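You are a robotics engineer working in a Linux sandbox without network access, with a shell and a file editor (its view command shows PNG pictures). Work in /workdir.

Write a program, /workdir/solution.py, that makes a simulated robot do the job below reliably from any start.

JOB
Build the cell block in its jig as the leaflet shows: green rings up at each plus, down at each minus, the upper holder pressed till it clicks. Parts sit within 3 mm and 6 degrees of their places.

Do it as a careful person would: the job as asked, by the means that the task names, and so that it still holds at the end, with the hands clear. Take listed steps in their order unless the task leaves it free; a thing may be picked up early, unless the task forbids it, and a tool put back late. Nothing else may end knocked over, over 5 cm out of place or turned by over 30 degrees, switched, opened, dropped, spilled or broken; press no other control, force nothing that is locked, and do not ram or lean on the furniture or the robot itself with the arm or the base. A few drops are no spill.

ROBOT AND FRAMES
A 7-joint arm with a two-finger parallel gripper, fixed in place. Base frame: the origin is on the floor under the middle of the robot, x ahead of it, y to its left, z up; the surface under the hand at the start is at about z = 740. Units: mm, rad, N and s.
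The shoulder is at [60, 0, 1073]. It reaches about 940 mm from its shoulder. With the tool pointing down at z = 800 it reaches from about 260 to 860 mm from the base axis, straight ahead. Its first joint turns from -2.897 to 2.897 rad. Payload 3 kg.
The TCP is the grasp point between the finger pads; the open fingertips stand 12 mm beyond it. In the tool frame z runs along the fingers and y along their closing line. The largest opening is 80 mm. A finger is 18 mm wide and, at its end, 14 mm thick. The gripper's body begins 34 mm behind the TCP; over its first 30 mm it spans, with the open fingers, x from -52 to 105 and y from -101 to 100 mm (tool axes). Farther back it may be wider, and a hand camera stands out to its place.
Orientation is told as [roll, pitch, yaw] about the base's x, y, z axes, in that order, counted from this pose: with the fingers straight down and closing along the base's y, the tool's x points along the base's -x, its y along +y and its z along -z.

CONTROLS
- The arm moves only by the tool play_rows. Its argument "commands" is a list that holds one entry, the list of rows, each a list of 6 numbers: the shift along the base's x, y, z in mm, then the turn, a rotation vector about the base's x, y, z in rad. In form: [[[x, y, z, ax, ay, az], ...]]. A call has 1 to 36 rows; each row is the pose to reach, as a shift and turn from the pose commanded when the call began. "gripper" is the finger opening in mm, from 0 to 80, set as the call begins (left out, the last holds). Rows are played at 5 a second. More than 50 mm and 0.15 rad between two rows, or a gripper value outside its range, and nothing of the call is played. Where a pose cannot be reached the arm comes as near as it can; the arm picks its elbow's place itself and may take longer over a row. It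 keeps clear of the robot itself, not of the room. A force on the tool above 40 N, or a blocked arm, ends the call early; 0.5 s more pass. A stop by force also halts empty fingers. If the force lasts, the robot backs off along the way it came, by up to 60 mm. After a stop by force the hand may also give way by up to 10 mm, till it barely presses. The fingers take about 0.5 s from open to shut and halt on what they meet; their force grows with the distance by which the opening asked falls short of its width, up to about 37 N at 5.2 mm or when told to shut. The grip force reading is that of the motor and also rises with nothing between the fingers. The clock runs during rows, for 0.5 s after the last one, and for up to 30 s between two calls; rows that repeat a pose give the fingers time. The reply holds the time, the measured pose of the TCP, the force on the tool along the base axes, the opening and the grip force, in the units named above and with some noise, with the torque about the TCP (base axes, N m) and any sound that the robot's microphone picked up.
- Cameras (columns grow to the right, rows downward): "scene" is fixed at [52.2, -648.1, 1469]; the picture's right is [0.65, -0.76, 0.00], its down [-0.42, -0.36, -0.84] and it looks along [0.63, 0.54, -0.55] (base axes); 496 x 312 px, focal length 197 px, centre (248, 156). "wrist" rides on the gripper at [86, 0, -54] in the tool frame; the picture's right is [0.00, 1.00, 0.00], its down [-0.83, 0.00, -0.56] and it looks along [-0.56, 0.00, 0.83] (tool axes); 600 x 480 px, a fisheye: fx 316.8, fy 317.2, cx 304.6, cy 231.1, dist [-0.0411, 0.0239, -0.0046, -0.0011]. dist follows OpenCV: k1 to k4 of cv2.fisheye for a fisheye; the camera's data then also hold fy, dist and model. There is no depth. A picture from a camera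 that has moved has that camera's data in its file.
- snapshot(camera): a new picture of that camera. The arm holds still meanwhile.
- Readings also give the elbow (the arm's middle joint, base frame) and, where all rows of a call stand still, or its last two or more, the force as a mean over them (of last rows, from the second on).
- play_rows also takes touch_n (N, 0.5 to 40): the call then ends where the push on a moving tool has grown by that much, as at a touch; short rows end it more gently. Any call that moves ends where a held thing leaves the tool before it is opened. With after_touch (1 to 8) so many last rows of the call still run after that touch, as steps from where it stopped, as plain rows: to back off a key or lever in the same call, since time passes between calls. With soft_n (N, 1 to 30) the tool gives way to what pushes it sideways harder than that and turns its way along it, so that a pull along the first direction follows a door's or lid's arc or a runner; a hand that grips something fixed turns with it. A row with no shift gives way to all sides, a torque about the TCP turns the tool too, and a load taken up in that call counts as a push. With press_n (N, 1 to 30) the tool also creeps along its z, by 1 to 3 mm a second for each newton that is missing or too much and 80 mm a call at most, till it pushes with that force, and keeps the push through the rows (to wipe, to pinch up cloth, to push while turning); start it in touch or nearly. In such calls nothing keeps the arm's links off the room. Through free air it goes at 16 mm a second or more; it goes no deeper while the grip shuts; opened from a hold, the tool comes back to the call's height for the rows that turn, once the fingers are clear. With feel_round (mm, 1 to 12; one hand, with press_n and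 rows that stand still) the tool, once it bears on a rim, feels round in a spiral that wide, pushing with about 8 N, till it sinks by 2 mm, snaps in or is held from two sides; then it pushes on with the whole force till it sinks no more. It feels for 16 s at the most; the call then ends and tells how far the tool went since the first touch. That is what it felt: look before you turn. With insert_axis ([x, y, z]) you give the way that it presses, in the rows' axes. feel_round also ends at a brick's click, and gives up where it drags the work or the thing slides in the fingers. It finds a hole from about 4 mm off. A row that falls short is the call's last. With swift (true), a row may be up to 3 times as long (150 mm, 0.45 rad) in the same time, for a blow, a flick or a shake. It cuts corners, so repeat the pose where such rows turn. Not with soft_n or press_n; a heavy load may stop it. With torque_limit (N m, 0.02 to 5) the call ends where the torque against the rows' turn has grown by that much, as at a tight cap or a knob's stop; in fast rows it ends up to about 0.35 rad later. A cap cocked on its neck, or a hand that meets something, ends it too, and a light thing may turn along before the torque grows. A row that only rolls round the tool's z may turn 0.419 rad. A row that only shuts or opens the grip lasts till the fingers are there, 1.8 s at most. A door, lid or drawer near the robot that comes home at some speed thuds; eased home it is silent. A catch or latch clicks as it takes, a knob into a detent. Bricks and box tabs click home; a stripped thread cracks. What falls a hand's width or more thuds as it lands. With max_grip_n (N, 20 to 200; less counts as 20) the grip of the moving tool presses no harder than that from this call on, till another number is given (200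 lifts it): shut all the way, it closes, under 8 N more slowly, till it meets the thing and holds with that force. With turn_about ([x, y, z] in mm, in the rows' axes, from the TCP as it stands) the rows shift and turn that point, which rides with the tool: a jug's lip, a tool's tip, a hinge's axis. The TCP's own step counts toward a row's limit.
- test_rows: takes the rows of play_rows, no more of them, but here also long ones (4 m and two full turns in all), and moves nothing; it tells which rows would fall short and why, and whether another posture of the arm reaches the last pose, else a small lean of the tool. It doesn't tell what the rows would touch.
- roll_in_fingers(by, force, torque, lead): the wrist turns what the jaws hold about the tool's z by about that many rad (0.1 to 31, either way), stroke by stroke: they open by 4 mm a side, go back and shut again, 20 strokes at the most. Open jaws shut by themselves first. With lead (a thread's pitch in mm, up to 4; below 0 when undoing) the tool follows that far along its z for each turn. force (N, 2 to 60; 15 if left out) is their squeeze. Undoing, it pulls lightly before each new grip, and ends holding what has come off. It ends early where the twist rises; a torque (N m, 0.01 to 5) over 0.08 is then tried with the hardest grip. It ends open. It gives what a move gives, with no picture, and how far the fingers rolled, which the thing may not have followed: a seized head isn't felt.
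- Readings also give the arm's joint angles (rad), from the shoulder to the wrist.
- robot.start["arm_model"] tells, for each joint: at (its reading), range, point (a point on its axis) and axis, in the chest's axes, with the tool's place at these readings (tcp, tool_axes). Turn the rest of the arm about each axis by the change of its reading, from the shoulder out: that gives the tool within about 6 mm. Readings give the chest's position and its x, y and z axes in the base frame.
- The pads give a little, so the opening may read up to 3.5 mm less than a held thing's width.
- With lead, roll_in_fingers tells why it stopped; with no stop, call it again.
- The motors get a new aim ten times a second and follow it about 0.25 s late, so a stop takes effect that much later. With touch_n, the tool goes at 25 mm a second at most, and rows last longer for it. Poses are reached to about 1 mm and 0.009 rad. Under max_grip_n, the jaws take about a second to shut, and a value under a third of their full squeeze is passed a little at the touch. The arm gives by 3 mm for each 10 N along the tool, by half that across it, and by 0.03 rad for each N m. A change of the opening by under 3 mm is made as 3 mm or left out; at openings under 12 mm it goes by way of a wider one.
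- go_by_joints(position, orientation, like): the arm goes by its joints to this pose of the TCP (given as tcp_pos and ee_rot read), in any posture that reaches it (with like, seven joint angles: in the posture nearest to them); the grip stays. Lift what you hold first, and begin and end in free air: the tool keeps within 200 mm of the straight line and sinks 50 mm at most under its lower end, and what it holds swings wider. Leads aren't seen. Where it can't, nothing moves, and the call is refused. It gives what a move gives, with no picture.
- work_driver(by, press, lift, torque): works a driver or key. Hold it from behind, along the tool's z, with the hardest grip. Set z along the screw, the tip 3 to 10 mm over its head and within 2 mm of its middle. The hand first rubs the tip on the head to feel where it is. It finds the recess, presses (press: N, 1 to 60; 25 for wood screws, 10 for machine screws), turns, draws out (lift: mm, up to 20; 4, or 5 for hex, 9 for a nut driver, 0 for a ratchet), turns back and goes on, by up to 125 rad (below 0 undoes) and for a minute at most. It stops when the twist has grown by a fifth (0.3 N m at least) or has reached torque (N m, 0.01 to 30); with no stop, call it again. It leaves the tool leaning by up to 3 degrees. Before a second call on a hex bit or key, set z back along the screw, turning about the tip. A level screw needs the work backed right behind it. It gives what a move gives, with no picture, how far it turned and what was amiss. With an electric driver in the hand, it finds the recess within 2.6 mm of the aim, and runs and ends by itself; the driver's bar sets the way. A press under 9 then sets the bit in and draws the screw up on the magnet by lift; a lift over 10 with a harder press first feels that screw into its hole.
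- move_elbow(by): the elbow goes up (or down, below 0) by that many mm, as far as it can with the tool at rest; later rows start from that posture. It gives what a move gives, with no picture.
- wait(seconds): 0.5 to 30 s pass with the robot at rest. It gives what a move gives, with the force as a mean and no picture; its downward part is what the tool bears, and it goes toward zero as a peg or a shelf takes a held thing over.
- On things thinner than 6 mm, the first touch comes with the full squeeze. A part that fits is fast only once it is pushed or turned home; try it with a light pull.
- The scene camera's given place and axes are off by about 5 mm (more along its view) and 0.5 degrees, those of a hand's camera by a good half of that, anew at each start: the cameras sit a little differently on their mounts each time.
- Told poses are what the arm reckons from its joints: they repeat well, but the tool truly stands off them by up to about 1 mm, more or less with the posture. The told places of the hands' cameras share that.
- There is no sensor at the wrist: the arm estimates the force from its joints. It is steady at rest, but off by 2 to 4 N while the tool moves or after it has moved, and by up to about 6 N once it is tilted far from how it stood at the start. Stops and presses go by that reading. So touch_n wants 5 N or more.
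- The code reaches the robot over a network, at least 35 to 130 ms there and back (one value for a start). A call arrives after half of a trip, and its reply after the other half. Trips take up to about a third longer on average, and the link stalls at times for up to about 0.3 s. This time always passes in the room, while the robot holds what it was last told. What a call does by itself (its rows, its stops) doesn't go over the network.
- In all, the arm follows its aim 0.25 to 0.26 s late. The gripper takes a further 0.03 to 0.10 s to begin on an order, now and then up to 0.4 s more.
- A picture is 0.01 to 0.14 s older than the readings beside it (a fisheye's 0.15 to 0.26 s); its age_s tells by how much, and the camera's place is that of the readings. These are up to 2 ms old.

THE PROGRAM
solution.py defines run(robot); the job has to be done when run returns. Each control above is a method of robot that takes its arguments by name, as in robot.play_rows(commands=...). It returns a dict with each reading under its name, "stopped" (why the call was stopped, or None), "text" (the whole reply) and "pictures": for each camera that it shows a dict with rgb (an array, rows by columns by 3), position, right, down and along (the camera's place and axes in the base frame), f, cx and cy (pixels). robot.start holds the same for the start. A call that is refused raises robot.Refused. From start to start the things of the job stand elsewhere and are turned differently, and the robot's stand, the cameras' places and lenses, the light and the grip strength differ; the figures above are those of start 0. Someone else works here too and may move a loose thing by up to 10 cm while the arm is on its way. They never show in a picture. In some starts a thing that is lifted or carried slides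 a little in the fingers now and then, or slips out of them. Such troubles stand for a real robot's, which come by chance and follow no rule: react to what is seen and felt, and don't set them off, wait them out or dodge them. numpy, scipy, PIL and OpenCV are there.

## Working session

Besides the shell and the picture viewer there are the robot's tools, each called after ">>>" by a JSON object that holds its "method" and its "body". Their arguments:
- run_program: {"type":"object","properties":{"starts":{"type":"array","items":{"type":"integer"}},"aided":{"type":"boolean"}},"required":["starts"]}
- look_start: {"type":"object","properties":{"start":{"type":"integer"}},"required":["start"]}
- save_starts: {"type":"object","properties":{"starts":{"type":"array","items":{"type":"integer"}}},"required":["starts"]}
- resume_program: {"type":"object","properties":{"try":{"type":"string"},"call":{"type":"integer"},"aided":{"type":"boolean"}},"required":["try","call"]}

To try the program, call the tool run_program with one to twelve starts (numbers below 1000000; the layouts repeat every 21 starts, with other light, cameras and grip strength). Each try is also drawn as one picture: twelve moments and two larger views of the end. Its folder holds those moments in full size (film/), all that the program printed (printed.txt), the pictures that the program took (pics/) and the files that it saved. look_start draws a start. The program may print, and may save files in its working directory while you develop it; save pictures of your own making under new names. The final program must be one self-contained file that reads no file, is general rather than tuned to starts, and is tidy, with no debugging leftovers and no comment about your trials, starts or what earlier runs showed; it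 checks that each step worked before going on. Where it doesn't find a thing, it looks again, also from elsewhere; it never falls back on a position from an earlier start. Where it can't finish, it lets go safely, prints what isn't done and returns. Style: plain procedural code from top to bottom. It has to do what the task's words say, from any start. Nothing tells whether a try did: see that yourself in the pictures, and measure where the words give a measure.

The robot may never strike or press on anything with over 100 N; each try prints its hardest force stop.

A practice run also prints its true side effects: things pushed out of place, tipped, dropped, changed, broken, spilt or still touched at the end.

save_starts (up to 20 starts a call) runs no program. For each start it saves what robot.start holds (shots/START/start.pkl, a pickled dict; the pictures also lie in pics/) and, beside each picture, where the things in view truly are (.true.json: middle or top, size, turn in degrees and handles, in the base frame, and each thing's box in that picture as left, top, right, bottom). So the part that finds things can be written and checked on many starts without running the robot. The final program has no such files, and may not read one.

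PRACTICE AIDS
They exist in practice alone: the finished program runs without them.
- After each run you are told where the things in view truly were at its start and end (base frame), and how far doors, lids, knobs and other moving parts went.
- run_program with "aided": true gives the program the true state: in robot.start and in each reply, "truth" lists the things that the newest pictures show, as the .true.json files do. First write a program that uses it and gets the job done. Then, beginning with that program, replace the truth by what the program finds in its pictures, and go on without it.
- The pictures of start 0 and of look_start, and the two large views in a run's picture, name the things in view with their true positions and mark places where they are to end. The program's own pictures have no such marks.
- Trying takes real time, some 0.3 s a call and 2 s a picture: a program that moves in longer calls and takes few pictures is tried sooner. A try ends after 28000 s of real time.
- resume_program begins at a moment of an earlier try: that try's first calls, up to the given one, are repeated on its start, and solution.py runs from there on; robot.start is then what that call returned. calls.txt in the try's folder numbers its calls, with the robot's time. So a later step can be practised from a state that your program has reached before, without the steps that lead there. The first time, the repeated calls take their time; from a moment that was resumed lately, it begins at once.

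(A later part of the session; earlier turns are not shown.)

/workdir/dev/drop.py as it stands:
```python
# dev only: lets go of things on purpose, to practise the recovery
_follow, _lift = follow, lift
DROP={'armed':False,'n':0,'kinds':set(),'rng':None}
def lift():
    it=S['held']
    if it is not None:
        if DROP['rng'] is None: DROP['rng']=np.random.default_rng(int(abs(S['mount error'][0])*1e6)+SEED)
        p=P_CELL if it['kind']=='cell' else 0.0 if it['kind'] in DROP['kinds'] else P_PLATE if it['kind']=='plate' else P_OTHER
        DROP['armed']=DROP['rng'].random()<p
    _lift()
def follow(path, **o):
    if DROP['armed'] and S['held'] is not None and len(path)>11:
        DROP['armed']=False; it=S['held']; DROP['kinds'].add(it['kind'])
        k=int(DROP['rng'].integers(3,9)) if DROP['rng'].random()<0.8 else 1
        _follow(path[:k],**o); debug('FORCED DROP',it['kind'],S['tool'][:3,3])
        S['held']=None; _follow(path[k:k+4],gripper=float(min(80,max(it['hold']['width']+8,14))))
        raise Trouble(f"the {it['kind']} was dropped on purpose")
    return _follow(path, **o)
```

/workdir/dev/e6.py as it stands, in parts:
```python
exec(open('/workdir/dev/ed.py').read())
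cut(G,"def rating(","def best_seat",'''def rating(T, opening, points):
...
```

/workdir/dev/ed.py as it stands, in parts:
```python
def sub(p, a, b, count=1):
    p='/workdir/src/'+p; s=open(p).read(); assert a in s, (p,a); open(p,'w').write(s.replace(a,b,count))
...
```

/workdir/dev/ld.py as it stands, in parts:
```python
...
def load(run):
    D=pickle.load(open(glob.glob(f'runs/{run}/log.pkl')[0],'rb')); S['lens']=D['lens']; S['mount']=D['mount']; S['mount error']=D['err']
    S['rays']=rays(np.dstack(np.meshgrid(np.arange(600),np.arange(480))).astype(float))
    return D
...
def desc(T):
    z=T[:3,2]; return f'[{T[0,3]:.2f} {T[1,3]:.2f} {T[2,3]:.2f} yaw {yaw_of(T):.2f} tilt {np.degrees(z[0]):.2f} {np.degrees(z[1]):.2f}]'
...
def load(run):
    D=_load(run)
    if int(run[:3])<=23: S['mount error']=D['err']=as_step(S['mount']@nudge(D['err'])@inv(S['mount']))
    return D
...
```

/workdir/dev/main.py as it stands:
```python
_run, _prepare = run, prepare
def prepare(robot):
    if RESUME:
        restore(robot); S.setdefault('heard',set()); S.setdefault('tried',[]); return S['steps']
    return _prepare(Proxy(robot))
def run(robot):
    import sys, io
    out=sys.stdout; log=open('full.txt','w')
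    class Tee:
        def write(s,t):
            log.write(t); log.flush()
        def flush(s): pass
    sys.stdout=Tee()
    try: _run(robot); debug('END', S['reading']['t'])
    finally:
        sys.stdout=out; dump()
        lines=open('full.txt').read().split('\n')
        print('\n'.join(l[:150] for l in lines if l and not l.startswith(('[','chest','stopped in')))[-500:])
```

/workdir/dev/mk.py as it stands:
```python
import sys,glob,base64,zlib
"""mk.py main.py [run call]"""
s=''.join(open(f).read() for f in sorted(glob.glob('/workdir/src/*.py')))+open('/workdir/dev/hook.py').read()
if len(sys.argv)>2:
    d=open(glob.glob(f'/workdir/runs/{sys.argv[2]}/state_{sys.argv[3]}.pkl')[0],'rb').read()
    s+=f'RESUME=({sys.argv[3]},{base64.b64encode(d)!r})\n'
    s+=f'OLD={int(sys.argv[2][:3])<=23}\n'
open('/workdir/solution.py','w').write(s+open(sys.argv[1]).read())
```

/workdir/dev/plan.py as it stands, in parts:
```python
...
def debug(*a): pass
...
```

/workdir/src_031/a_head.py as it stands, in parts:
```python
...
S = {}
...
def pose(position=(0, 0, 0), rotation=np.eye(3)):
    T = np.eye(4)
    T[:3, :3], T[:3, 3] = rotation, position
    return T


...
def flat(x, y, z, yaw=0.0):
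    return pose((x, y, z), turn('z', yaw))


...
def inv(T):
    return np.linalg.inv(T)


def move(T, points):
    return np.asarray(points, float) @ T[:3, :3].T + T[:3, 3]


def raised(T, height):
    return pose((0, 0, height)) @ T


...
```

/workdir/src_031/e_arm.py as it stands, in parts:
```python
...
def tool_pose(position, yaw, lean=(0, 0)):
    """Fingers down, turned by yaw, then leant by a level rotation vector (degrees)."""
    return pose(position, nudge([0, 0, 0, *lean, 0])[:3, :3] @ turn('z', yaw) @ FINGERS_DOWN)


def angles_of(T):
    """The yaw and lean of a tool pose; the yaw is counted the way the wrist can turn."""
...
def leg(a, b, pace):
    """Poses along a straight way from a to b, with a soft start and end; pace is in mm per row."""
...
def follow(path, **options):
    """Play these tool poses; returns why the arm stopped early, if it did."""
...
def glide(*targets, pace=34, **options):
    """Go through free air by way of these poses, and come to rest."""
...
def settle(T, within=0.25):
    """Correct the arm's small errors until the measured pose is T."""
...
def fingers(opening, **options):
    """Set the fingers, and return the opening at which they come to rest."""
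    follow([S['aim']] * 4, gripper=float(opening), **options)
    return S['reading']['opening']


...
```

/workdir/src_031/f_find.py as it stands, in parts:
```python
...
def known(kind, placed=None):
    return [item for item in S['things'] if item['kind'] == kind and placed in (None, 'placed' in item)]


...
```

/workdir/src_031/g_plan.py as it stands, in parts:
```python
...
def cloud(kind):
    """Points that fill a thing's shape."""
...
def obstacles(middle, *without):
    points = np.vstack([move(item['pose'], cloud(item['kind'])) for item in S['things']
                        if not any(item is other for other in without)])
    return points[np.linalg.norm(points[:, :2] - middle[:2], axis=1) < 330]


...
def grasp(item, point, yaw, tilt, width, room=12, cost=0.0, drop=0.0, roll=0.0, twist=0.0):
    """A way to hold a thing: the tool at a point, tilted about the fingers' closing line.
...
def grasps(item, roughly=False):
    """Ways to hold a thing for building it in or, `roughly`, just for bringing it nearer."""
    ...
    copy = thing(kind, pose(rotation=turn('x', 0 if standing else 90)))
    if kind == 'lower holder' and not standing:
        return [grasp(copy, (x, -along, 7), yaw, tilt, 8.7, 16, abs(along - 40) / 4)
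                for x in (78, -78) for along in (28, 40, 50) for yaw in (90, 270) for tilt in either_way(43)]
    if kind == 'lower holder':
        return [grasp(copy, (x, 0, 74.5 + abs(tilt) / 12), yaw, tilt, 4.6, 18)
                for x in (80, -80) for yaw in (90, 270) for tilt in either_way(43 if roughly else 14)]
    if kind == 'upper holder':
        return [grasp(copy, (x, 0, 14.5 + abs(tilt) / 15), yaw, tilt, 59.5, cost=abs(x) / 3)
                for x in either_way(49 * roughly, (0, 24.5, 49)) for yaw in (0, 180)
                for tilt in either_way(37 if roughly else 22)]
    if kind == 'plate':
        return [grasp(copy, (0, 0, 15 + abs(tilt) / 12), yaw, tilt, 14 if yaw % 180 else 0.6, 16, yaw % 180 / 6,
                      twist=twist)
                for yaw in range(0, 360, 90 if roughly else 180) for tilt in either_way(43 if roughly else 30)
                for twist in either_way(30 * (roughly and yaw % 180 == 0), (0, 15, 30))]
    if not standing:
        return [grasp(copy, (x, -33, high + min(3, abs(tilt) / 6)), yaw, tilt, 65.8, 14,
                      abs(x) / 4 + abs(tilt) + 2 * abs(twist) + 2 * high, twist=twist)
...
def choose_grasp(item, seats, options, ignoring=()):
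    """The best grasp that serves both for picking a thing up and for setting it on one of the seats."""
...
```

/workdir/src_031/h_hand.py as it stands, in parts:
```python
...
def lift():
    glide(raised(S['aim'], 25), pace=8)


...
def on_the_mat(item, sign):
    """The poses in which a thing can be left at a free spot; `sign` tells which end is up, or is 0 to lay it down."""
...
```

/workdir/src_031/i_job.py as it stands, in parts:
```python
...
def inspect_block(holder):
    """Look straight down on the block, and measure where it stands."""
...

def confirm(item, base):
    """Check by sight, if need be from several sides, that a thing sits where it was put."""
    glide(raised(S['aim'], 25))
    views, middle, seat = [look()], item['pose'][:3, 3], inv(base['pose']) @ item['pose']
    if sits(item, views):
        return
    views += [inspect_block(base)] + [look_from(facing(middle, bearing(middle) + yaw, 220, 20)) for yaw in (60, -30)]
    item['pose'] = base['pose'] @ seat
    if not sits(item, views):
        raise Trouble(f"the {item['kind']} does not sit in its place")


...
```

View /workdir/runs/031_start42/film.png

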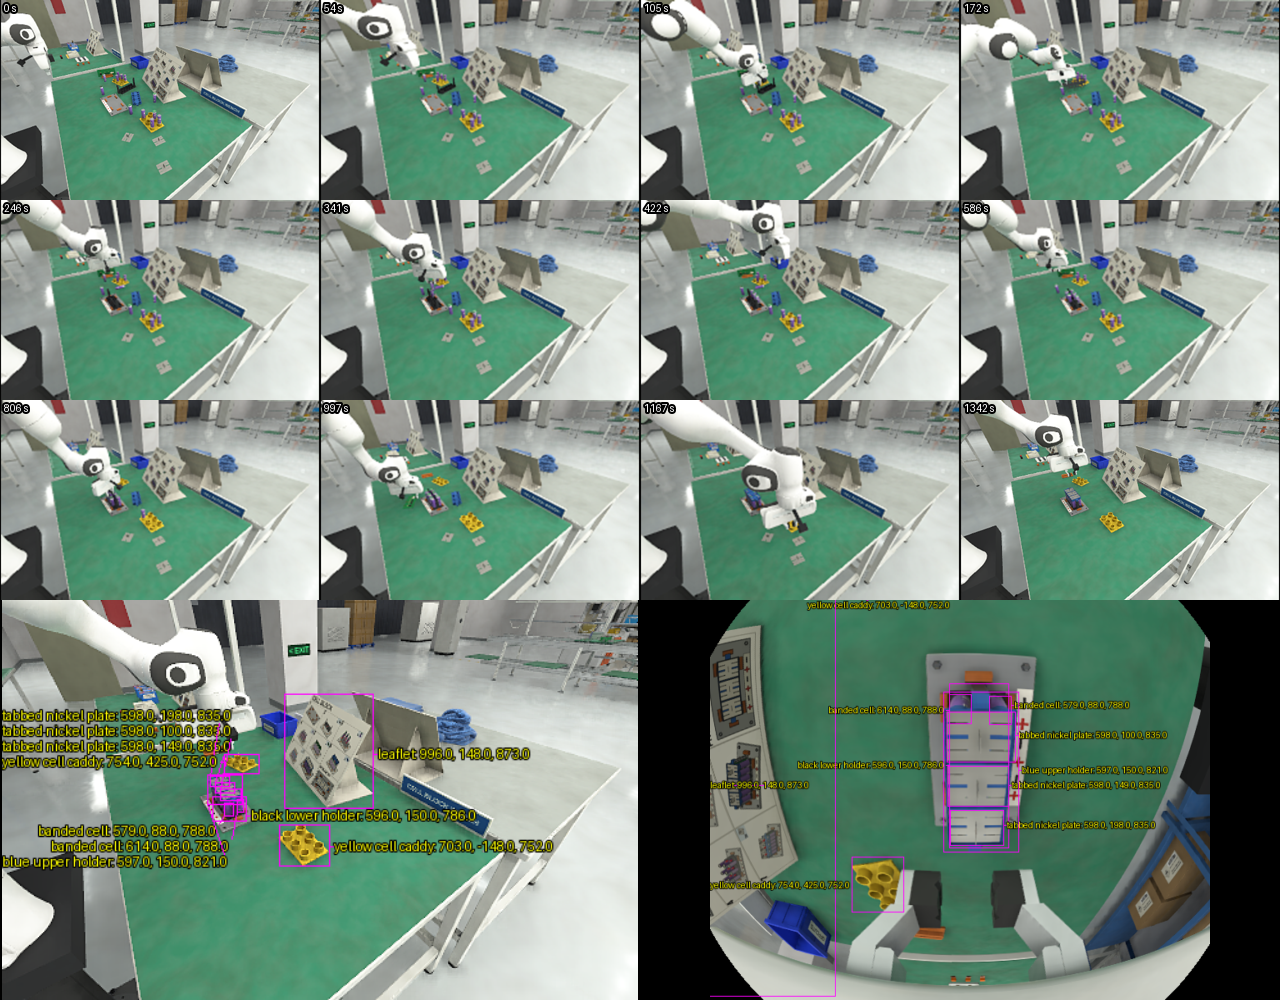

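```bash
cd /workdir; ls runs/031_start42 | grep -v state | head -20; ls runs/031_start42/film; cat dev/hook.py; cat dev/ld.py
```

```text
calls.txt
film
film.png
full.txt
log.pkl
pics
printed.txt
solution.py
00_0s.png
01_54s.png
02_105s.png
03_172s.png
04_246s.png
05_341s.png
06_422s.png
07_586s.png
08_806s.png
09_997s.png
10_1167s.png
11_1342s.png

# ---- development hooks
import pickle, time, base64, zlib
LOG=[]; TR={}; CALLS=[0]; RESUME=None; OLD=False
_make_view=make_view
def make_view(picture, opening):
    v=_make_view(picture, opening); q=dict(picture); q['opening']=opening; q['call']=CALLS[0]
    q['things']=pickle.loads(pickle.dumps(S.get('things',[]))); q.pop('truth',None); LOG.append(q); v['n']=len(LOG)-1
    return v
def debug(*a):
    if a[0] is not None: print(f'[{CALLS[0]} p{len(LOG)-1}]',*a)
class Proxy:
    def __init__(s,r): s.r=r
    def __getattr__(s,k):
        f=getattr(s.r,k)
        if k not in ('play_rows','snapshot','wait','go_by_joints','move_elbow','test_rows'): return f
        def g(**kw):
            r=f(**kw); CALLS[0]+=1
            for t in r.get('truth',[]): TR[(t['name'],tuple(t['centre']))]=t
            S['truth']=r.get('truth',S.get('truth'))
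            snd={q:r[q] for q in r if 'sound' in q or 'heard' in q}
            if (r.get('stopped') and 'as much as was asked' not in r['stopped']) or any(snd.values()) or 'click' in r['text'] or 'thud' in r['text']: debug('>>',str(r['stopped'])[:60],snd,r['tcp_pos'])
            return r
        return g
def dump(**more):
    pickle.dump(dict(pics=LOG,truth=list(TR.values()),mount=S['mount'],lens=S['lens'],err=S['mount error'],things=S.get('things'),**more),open('log.pkl','wb'))
def checkpoint(tag='',steps=None):
    if steps is not None: S['steps']=steps
    open(f'state_{CALLS[0]}.pkl','wb').write(zlib.compress(pickle.dumps({k:v for k,v in S.items() if k not in('robot','rays','clouds','survey')}|{'survey':[dict(v,rgb=None) for v in S['survey']]}))); debug('CHECKPOINT',tag)
def restore(robot):
    S.update(pickle.loads(zlib.decompress(base64.b64decode(RESUME[1])))); CALLS[0]=RESUME[0]
    if OLD: S['mount error']=as_step(S['mount']@nudge(S['mount error'])@inv(S['mount']))
    S['robot']=Proxy(robot); S['rays']=rays(np.dstack(np.meshgrid(np.arange(600),np.arange(480))).astype(float))
np.set_printoptions(precision=2,suppress=True,linewidth=170)
def desc(T):
    z=T[:3,2]; return f'[{T[0,3]:.2f} {T[1,3]:.2f} {T[2,3]:.2f} yaw {yaw_of(T):.2f} tilt {np.degrees(z[0]):.2f} {np.degrees(z[1]):.2f}]'
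import glob, pickle, sys, os
os.chdir('/workdir')
for f in sorted(glob.glob('/workdir/src/*.py')): exec(compile(open(f).read(), f, 'exec'), globals())
PAL={MAT:(60,110,60),PURPLE:(200,0,200),BLUE:(255,80,0),ORANGE:(0,140,255),YELLOW:(0,255,255),RED:(0,0,255),BLACK:(0,0,0),GREY:(200,200,200),PCB:(0,255,0),RING:(200,255,150),HIDDEN:(90,60,60)}
def paint(l):
    o=np.zeros(l.shape+(3,),np.uint8)
    for k,c in PAL.items(): o[l==k]=c
    return o
def tile(ims, cols, path='dev/a.png'):
    ims=[i if i.ndim==3 else np.dstack([i]*3) for i in ims]
    h = max(i.shape[0] for i in ims); w = max(i.shape[1] for i in ims)
    ims = [np.pad(i, ((0, h - i.shape[0]), (0, w - i.shape[1]), (0, 0))) for i in ims]
    while len(ims) % cols: ims.append(np.zeros_like(ims[0]))
    cv2.imwrite(path, np.vstack([np.hstack(ims[i:i + cols]) for i in range(0, len(ims), cols)]))
import time, json
def startpic(s):
    d=pickle.load(open(f'shots/{s}/start.pkl','rb'))
    return d
def toolof(r): return pose(r['tcp_pos'], Rotation.from_euler('xyz', r['ee_rot']).as_matrix() @ FINGERS_DOWN)
def begin(s):
    d=startpic(s); learn_camera(d['pictures']['wrist'], toolof(d)); return d
TRUTH=pickle.load(open('dev/truth.pkl','rb'))
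def overlay(view,items,others=(),sc=3,pad=15,g=.8,reach=2,crop=None):
    O=[outline(view,it,list(items)+list(others)) for it in items]
    uv=np.vstack([o[1] for o in O])
    if not len(uv): return np.zeros((5,5,3),np.uint8)
    x0,y0=np.maximum(uv.min(0)-pad,0).astype(int); x1,y1=np.minimum(uv.max(0)+pad,[600,480]).astype(int)
    if crop: x0,y0,x1,y1=crop
    im=(255*np.clip(view['rgb'][y0:y1,x0:x1,::-1]/255.,0,1)**g).astype(np.uint8)
    im=cv2.resize(im,None,fx=sc,fy=sc,interpolation=cv2.INTER_CUBIC)
    for P,px,n,c in O:
        if not len(P): continue
        out,ok=find_edges(view,px,n,c,reach)
        for (u,v),o,k in zip(px,out,ok):
            cv2.circle(im,(int(((u-x0+.5)*sc-.5)*16),int(((v-y0+.5)*sc-.5)*16)),16,(0,0,255) if k and abs(o)<.6 else (0,255,255) if k else (255,255,0),-1,cv2.LINE_AA,4)
    return im
np.set_printoptions(precision=2,suppress=True,linewidth=170)
def survey_of(s,run='008'):
    begin(s); L,T=pickle.load(open(f'runs/{run}_start{s}/views.pkl','rb'))
    return [make_view(p,p.get('opening',80)) for t,p in L],T
def load(run):
    D=pickle.load(open(glob.glob(f'runs/{run}/log.pkl')[0],'rb')); S['lens']=D['lens']; S['mount']=D['mount']; S['mount error']=D['err']
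    S['rays']=rays(np.dstack(np.meshgrid(np.arange(600),np.arange(480))).astype(float))
    return D
def views_of(D,idx=None):
    return [make_view(D['pics'][i],D['pics'][i]['opening']) for i in (range(len(D['pics'])) if idx is None else idx)]
def desc(T):
    z=T[:3,2]; return f'[{T[0,3]:.2f} {T[1,3]:.2f} {T[2,3]:.2f} yaw {yaw_of(T):.2f} tilt {np.degrees(z[0]):.2f} {np.degrees(z[1]):.2f}]'
def debug(*a): print(*a)
_load=load
def load(run):
    D=_load(run)
    if int(run[:3])<=23: S['mount error']=D['err']=as_step(S['mount']@nudge(D['err'])@inv(S['mount']))
    return D
def recal(D,spread=(0.1,0.05,0.1,.7,.7,.7)):
    V=views_of(D,range(1,6)); j=[t for t in D['things'] if t['kind']=='jig'][0]
    S['mount error']=np.r_[camera_shift(V),0,0,0]
    return fit(thing('jig',flat(*j['pose'][:2,3],748.2,yaw_of(j['pose']))),V,[8,8,.2,.15,.15,3],reaches=(8,5,3,2,2),mount_spread=np.array(spread))
def raw(D,i):
    return np.clip(balance(D['pics'][i]['rgb'].astype(np.float32))[...,::-1],0,255).astype(np.uint8)
def closeup(D,idx,point,half=90,sc=2,n=1):
    V=views_of(D,idx); out=[]
    for v in best_views(V,np.array(point,float),n):
        u,w=project(move(inv(camera_of(v)),point)).astype(int); im=np.pad(np.clip(v['rgb'][...,::-1],0,255).astype(np.uint8),((half,half),(half,half),(0,0)))
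        out.append(cv2.resize(im[w:w+2*half,u:u+2*half],None,fx=sc,fy=sc,interpolation=cv2.INTER_CUBIC))
    return out
def last(D,n=11): return range(len(D['pics'])-n,len(D['pics']))
```

```bash
cd /workdir; grep -n "STEP\|base\|placed\|press\|resting\|down\|felt" runs/031_start42/full.txt | cut -c1-170 | awk 'NR<12 || NR>60' | tail -75
```

```text
5:[34 p15] STEP lower holder
14:[64 p26] STEP lower holder
28:[93 p31] base [-0.   -0.66  1.06 -0.   -0.   -0.12] 0.86
30:[97 p31] down [-0.18 -2.36 -0.05 -0.47  0.    0.01] [-0.8, -5.3, 4.1]
31:[101 p32] placed [-0.58  0.18  1.32] [-0.   -0.    0.09] 0.83
33:[101 p32] STEP plus cell in the far row, column 1
42:[133 p43] STEP plus cell in the far row, column 1
49:[143 p46] base [-0.16  1.38  0.95  0.    0.    0.04] 0.83
51:[146 p46] down [-0.31 -0.08  0.34  0.1  -0.17  0.25] [-0.7, -1.3, 3.3]
52:[150 p47] placed [ 1.7  -0.86  1.58] [0. 0. 0.] 0.83
54:[150 p47] STEP plus cell in the far row, column 3
235:[549 p132] base [-0.21 -0.36  0.79  0.    0.   -0.03] 0.78
238:[557 p132] down [-0.71  0.39  0.69 -0.05 -0.   -0.03] [-3.5, -0.7, 2.6]
240:[562 p134] placed [ 0.09  2.13 -0.03] [0.   0.   0.02] 0.62
242:[562 p134] STEP upper holder
243:[564 p135] base [-0.17  0.32  0.74  0.    0.   -0.04] 0.74
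250:[578 p138] base [ 0.05  0.07  0.44  0.    0.   -0.  ] 0.86
253:[585 p138] down [-0.22 -0.37 -0.26  0.08 -0.22  0.16] [-1.5, 0.3, 4.8]
254:[589 p139] placed [1.23 0.16 0.76] [ 0.    0.   -0.25] 0.94
256:[589 p139] STEP nickel plate 1
257:[591 p140] base [0.04 0.17 1.11 0.   0.   0.05] 0.98
267:[626 p151] STEP nickel plate 1
269:[630 p152] base [-0.09 -0.01  1.2   0.    0.   -0.  ] 0.98
276:[644 p155] base [ 0.    0.17  1.09  0.    0.   -0.04] 1.0
278:[647 p155] down [ 0.08  0.2   0.25 -0.26  0.03 -0.16] [-1.4, 0.1, 4.9]
279:[651 p156] placed [0.63 0.72 0.61] [0.   0.   0.03] 0.92
281:[651 p156] STEP nickel plate 2
282:[653 p157] base [-0.13 -0.06  0.76  0.    0.   -0.  ] 0.99
289:[666 p160] base [ 0.26 -0.09  0.58  0.    0.   -0.01] 0.97
291:[673 p160] down [ 0.3  -0.08 -0.28 -0.21  0.25 -0.27] [-0.7, 0.5, 3.6]
292:[677 p161] placed [0.6  0.77 0.91] [ 0.    0.   -0.08] 0.96
294:[677 p161] STEP nickel plate 3
295:[679 p162] base [-0.06  0.16  0.9   0.    0.   -0.03] 0.99
302:[690 p165] base [0.4  0.15 0.72 0.   0.   0.07] 0.89
304:[697 p165] down [-0.08  0.28 -0.15  0.07 -0.19 -0.18] [-1.4, 0.7, 4.5]
305:[701 p166] placed [0.63 0.91 0.53] [0.   0.   0.27] 0.92
```

```bash
cd /workdir; cat > dev/t60.py <<'E'
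exec(open('dev/ld.py').read())
import zlib,re
for r in sorted(glob.glob('runs/'+sys.argv[1]+'_*')):
    fs=sorted(glob.glob(r+'/state_*.pkl'),key=lambda f:int(re.findall(r'(\d+)\.pkl',f)[0]))
    J=pickle.loads(zlib.decompress(open(fs[0],'rb').read()))['jig']['pose']
    out=[]
    for f in fs:
        st=pickle.loads(zlib.decompress(open(f,'rb').read()))
        h=[t for t in st['things'] if t['kind']=='lower holder' and 'placed' in t]
        if h: out.append((inv(J)@h[0]['pose'])[:2,3])
    D=pickle.load(open(r+'/log.pkl','rb'))
    u=[t for t in D['things'] if t['kind']=='upper holder'][0]
    print(r[5:],desc(J)[:30],'lower y',np.round([o[1] for o in out],1).tolist(),'x',np.round([out[0][0],out[-1][0]],1),'upper',(inv(J)@u['pose'])[:2,3])
E
python dev/t60.py 031
```

```text
031_start42 [595.44 150.18 748.30 yaw -90. lower y [-1.2, -1.2, 0.1, 0.1, -0.3, -0.3, -0.3, -0.0, -0.0, -0.3, 0.4, 0.5, 0.3, 0.5, 0.8, 1.0, 1.0, 0.7, 1.0, 1.0, 1.0, 1.0] x [-0.2  0.8] upper [1.17 2.83]
031_start43 [594.52 100.49 748.06 yaw -90. lower y [0.1, 1.0, 1.1, 0.9, 0.7, 0.6, 0.2, 0.7, 0.5, 0.5, 0.5, 0.6, 0.4, 0.4, 0.4, 0.6, 0.5, 0.5, 0.5, 0.5] x [ 0.3 -0.7] upper [-0.01  1.21]
031_start44 [594.19 200.48 747.84 yaw -89. lower y [-0.2, 0.9, 0.9, 1.0, 1.0, 0.8, 0.2, 0.4, 0.1, 0.1, 0.6, 0.2, -0.1, 0.3, 0.5, 0.5, 0.5] x [ 0.4 -0.6] upper [0.31 0.57]
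031_start45 [644.91 98.98 747.96 yaw -90.0 lower y [0.1, 0.4, 0.6, 0.1, -0.4, -0.7, -0.9, -0.9, -1.1, -1.1, -0.8, -0.5, -0.6, -1.0, -0.8, -0.8, -0.8] x [-0.5  0.9] upper [ 1.25 -0.44]
031_start46 [594.16 149.88 747.95 yaw -89. lower y [0.6, 0.4, 0.6, 0.2, 0.3, 0.7, 0.3, 0.3, -0.0, -0.2, -0.1, -0.4, -0.7, -0.5, -0.4, -0.3, -0.3, -0.3, -0.3] x [-0.3 -0.7] upper [-0.45  0.09]
031_start47 [645.88 150.91 748.89 yaw -90. lower y [-0.2, 1.0, 0.5, 0.3, 0.2, 0.2, 0.1, 0.1, -0.1, 0.6, 1.0, 0.5, 0.5, 1.3, 0.6, 0.6, 1.3, 1.1, 1.2, 1.2, 1.2] x [-0.3 -0.6] upper [-0.04  2.79]
031_start48 [644.36 100.21 748.07 yaw -89. lower y [0.0, 0.2, -0.2, -0.7, -0.3, -0.4, -0.7, -0.7, -0.9, -0.7, -0.7, -0.6, -0.7, -0.4, -0.6, -0.6, -0.6, -0.6] x [ 0. -0.] upper [0.46 1.27]
031_start49 [595.91 100.89 748.16 yaw -89. lower y [-0.4, 0.4, -0.2, -0.3, -0.1, 0.2, -0.2, 0.7, 0.9, 0.6, 1.5, 1.4, 1.4, 0.9, 0.9, 0.9, 0.9, 0.9] x [-0.3  1.4] upper [1.55 1.46]
031_start50 [594.69 99.33 748.10 yaw -89.9 lower y [0.2, 0.4, -0.1, -0.4, -0.4, -0.2, -0.6, -0.8, -0.9, -1.6, -1.0, -0.9, -1.5, -1.1, -1.0, -1.0, -1.0] x [-0.2  0.9] upper [ 0.84 -1.01]
031_start51 [595.75 99.28 748.21 yaw -90.0 lower y [-0.1, 0.6, -1.0, -0.8, -1.1, -1.1, -1.2, -1.0, -0.9, -1.1, -1.0, -1.2, -1.1, -1.0, -1.0, -1.0, -1.0] x [-0.6  0.6] upper [ 1.09 -0.54]
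031_start52 [593.22 99.47 747.99 yaw -89.9 lower y [-0.3, -0.6, 0.7, 0.3, 0.3, 0.0, 0.2, 0.0, -0.7, -0.6, 0.4, 0.1, 0.0, -0.1, -0.4, -0.4, -0.4] x [-0.4 -0.9] upper [-0.82  0.24]
031_start53 [595.36 149.40 748.85 yaw -89. lower y [-0.4, -0.8, -0.3, -0.3, -0.7, -0.2, -0.5, -0.5, -0.9, -1.1, -1.4, -1.0, -1.3, -1.4, -1.3, -0.8, -0.8, -0.8] x [-0.2  0.1] upper [-0.07 -0.2 ]
```

```bash
cd /workdir; cat > dev/t61.py <<'E'
exec(open('dev/ld.py').read())
for r in sorted(glob.glob('runs/'+sys.argv[1]+'_*')):
    D=pickle.load(open(r+'/log.pkl','rb')); T={t['kind']:t['pose'] for t in D['things'] if 'placed' in t}
    txt=open(r+'/full.txt').read()
    print(r[5:],'jig',T['jig'][:2,3],'upper-jig',(T['upper holder']-T['jig'])[:2,3],'lower-jig',(T['lower holder']-T['jig'])[:2,3],'press' , txt.count('] press'), 'hard',txt.count('hard press'),'felt',txt.count('] felt'),'down',txt.count('] down'), 'nearer',txt.count('] nearer'))
E
python dev/t61.py 031; grep -n ">>" runs/031_start51/full.txt | head; grep -n -B3 -A12 "STEP upper" runs/031_start51/full.txt | cut -c1-160; grep -A12 "STEP upper" runs/031_start47/full.txt | cut -c1-160
```

```text
031_start42 jig [595.67 149.68] upper-jig [ 2.46 -0.57] lower-jig [ 0.73 -0.32] press 0 hard 0 felt 0 down 19 nearer 2
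031_start43 jig [595.06 100.63] upper-jig [ 0.63 -0.09] lower-jig [-0.07  0.6 ] press 5 hard 0 felt 0 down 19 nearer 4
031_start44 jig [594.58 200.21] upper-jig [ 0.16 -0.11] lower-jig [0.13 0.89] press 5 hard 0 felt 1 down 21 nearer 0
031_start45 jig [644.94  98.79] upper-jig [-0.54 -1.03] lower-jig [-0.84 -0.7 ] press 5 hard 0 felt 1 down 29 nearer 2
031_start46 jig [594.27 149.92] upper-jig [-0.06  0.64] lower-jig [-0.38  0.62] press 4 hard 0 felt 0 down 19 nearer 1
031_start47 jig [645.89 150.48] upper-jig [2.76 0.49] lower-jig [1.15 0.99] press 0 hard 0 felt 0 down 18 nearer 5
031_start48 jig [644.52 100.01] upper-jig [ 1.09 -0.12] lower-jig [-0.72  0.24] press 5 hard 0 felt 0 down 18 nearer 1
031_start49 jig [596.32 100.57] upper-jig [ 0.86 -1.35] lower-jig [ 0.54 -1.12] press 5 hard 0 felt 1 down 33 nearer 0
031_start50 jig [594.53  98.94] upper-jig [-0.82 -0.4 ] lower-jig [-0.86 -0.53] press 5 hard 0 felt 0 down 19 nearer 1
031_start51 jig [595.71  99.3 ] upper-jig [-0.61 -1.01] lower-jig [-0.99 -0.64] press 6 hard 0 felt 1 down 24 nearer 0
031_start52 jig [593.44  99.48] upper-jig [0.07 0.81] lower-jig [-0.6   0.94] press 5 hard 0 felt 2 down 19 nearer 0
031_start53 jig [595.3  149.03] upper-jig [-0.31  0.48] lower-jig [-0.74  0.3 ] press 5 hard 0 felt 0 down 18 nearer 2
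25:[68 p21] >> stopped in row 4: it sank and bears again, or is held from t {} [612.5, 161.0, 814.8]
172:[332 p68] >> stopped in row 1: the force on the tool passed its limit at  {} [577.5, 37.6, 834.6]
210:[410 p81] >> None {'heard': 'snap'} [594.7, 98.8, 836.8]
190-[371 p75] overhang 0.09999999999999432
191-[375 p76] placed [0.45 1.15 0.58] [ 0.    0.   -0.06] 0.71
192-[375 p76] CHECKPOINT 
193:[375 p76] STEP upper holder
194-[377 p77] base [-0.42 -0.01  0.76  0.    0.   -0.01] 0.8
195-[377 p77] PART upper holder [758.47   5.26 739.21] [0.48 0.   0.  ] [-0.   0.  14.5]
196-[379 p78] locate upper holder [-0.09  0.05  1.58] 0.97
197-[381 p79] locate upper holder [ 0.17  0.16 -0.39] 0.82
198-[381 p79] locate upper holder [-0.   -0.06  0.1 ] 0.89
199-[385 p79] pick upper holder [-0.16  0.59 -0.19 -0.17  0.17  0.06] width 59.6 42.8
200-[388 p80] grip [ 0.19 -0.02  0.39  0.27  0.15 -0.08] [0.95, 0.88, 0.82, 0.82, 0.82, 0.82, 0.03, 0.82, 0.82, 0.82, 0.06]
201-[388 p80] base [ 0.39 -0.08  0.78  0.    0.   -0.  ] 0.79
202-[394 p80] settled [-0.68 -0.59 -0.52 -0.31  0.09 -0.25] [0.5, 2.1, 0.3]
203-[395 p80] down [-1.38 -1.37 -4.12 -0.14  0.15 -0.31] [-2.0, 2.7, 11.6]
204-[399 p81] resting [1.08 0.14 5.58] 0.95
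205-[405 p81] press 3 [1.09 0.24 5.49] [-0.1, 0.3, 6.1]
[565 p129] STEP upper holder
[567 p130] base [-0.32  0.09  0.76  0.    0.    0.03] 0.73
[567 p130] PART upper holder [808.43  71.7  739.11] [-18.44   0.     0.  ] [ 0.  -0.  14.5]
[569 p131] locate upper holder [-0.81 -0.77  2.47] 0.97
[571 p132] locate upper holder [ 0.34 -0.02 -0.86] 0.9
[571 p132] locate upper holder [ 0.02 -0.06  0.16] 0.92
[574 p132] pick upper holder [ 0.13 -0.2   0.28  0.    0.   -0.11] width 59.7 41.3
[577 p133] grip [-0.45 -0.04  1.01 -0.27  0.22  0.06] [0.95, 0.89, 0.82, 0.82, 0.82, 0.82, 0.82, 0.82, 0.82, 0.82, 0.86]
[577 p133] base [0.2  0.34 0.03 0.   0.   0.  ] 0.73
[579 p133] settled [ 0.18  0.14  0.14  0.13 -0.19 -0.24] [0.7, -0.6, 2.0]
[580 p133] >> None {'heard': 'snap'} [647.8, 150.4, 829.0]
[580 p133] down [ 0.28 -0.46 -0.46  0.13 -0.07 -0.24] [-1.8, -0.6, 7.5]
[584 p134] placed [ 2.02 -0.35  1.26] [0.  0.  0.2] 0.82
```

```bash
cd /workdir; cat dev/ed.py; cat > /tmp/e.py <<'E'
exec(open('/workdir/dev/ed.py').read())
sub(I,'''def confirm(item, base):''','''def centre_block(holder):
    """The block has some play in the jig. If it stands off the middle, slide it there between the fingers."""
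    shift = (S['jig']['pose'] - holder['pose'])[:3, 3] * (1, 1, 0)
    if np.linalg.norm(shift) > 1.5:
        T = tool_pose(move(holder['pose'], (0, 0, 14.5)), angles_of(S['aim'])[0])
        glide(raised(T, 25), gripper=72.0)
        settle(raised(T, 25), 0.4)
        glide(T, pace=5, touch_n=12)
        fingers(0)
        follow(leg(T, pose(shift) @ T, 0.5) + [pose(shift) @ T] * 2, touch_n=10)
        debug('centre', shift, (S['tool'] - T)[:3, 3], S['reading']['contact_force'], S['reading']['opening'])
        fingers(72)
        lift()
        holder['pose'] = pose(shift) @ holder['pose']
        inspect_block(holder)
        debug('centred', (S['jig']['pose'] - holder['pose'])[:2, 3])


def confirm(item, base):''')
sub(I,'''        inspect_block(base)
    for _ in range(2):''','''        inspect_block(base)
    if kind == 'plate' and not known('plate', placed=True):
        centre_block(base)
    for _ in range(2):''')
sub(G,'''        return [grasp(copy, (x, 0, 14.5 + abs(tilt) / 15), yaw, tilt, 59.5, cost=abs(x) / 3)
                for x in either_way(49 * roughly, (0, 24.5, 49)) for yaw in (0, 180)
                for tilt in either_way(37 if roughly else 22)]''','''        by_a_tab = [grasp(copy, (x, 0, 15 + abs(tilt) / 12 + abs(roll) / 4), yaw, tilt, 14, cost=30, roll=roll, twist=twist)
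                    for x in (84, -84) for yaw in (0, 180) for tilt in either_way(37)
                    for roll in either_way(16, (0, 8, 16)) for twist in either_way(20, (0, 20)) if roughly]
        return by_a_tab + [grasp(copy, (x, 0, 14.5 + abs(tilt) / 15), yaw, tilt, 59.5, cost=abs(x) / 3)
                           for x in either_way(62 * roughly, (0, 24.5, 49, 62)) for yaw in (0, 180)
                           for tilt in either_way(37 if roughly else 22)]''')
E
python /tmp/e.py
cat > dev/t62.py <<'E'
__name__='x'
exec(open('dev/plan.py').read())
# map of where a dropped thing beside the finished-cells block can be picked
r='/workdir/runs/031_start52'; load(r.split('/')[-1])
fs=sorted(glob.glob(r+'/state_*.pkl'),key=lambda f:int(re.findall(r'(\d+)\.pkl',f)[0]))
S.update(pickle.loads(zlib.decompress(open(fs[14],'rb').read()))); S['tried']=[]
print(S['steps'][0][0])
it=known('upper holder')[0]; J=S['jig']['pose']; seats=on_the_mat(it,1)
for yaw in (0,20,45,70):
  print('yaw',yaw)
  for v in (90,105,120,135):
    row=''
    for u in (0,15,30,50,80):
        it['pose']=J@flat(u,v,-8,yaw)
        if cKDTree(obstacles(it['pose'][:3,3],it)).query(move(it['pose'],cloud('upper holder')))[0].min()<2: row+=' x'; continue
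        h=choose_grasp(it,seats,grasps(it,True))
        row+=' '+('.' if h is None else 'T' if h['width']==14 else 'B')
    print(v,row,flush=True)
E
timeout 550 python dev/t62.py
```

```text
def sub(p, a, b, count=1):
    p='/workdir/src/'+p; s=open(p).read(); assert a in s, (p,a); open(p,'w').write(s.replace(a,b,count))
def cut(p, a, b, new=''):
    p='/workdir/src/'+p; s=open(p).read(); i=s.index(a); j=s.index(b,i) if b else len(s); open(p,'w').write(s[:i]+new+s[j:])
A,B,C,Dd,Ee,F,G,H,I='a_head.py b_pics.py c_models.py d_fit.py e_arm.py f_find.py g_plan.py h_hand.py i_job.py'.split()
upper holder
yaw 0
90  . . . . B
105  . . . . B
120  . . . T B
135  B B B B B
yaw 20
90  x x x x x
105  x x x x x
120  B T B B B
135  B B B B B
yaw 45
90  x x x x x
105  x x x x x
120  x x x x x
135  B B B B B
yaw 70
90  x x x x x
105  x x x x x
120  x x x x x
135  x x x x x
```

```bash
cd /workdir; (echo "P_CELL,P_PLATE,P_OTHER,SEED=0.15,0.4,0.6,1"; cat dev/drop.py dev/main.py) > dev/m_drop.py; python dev/mk.py dev/m_drop.py; python -c "import ast;ast.parse(open('solution.py').read())"
```

```text
(no output)
```

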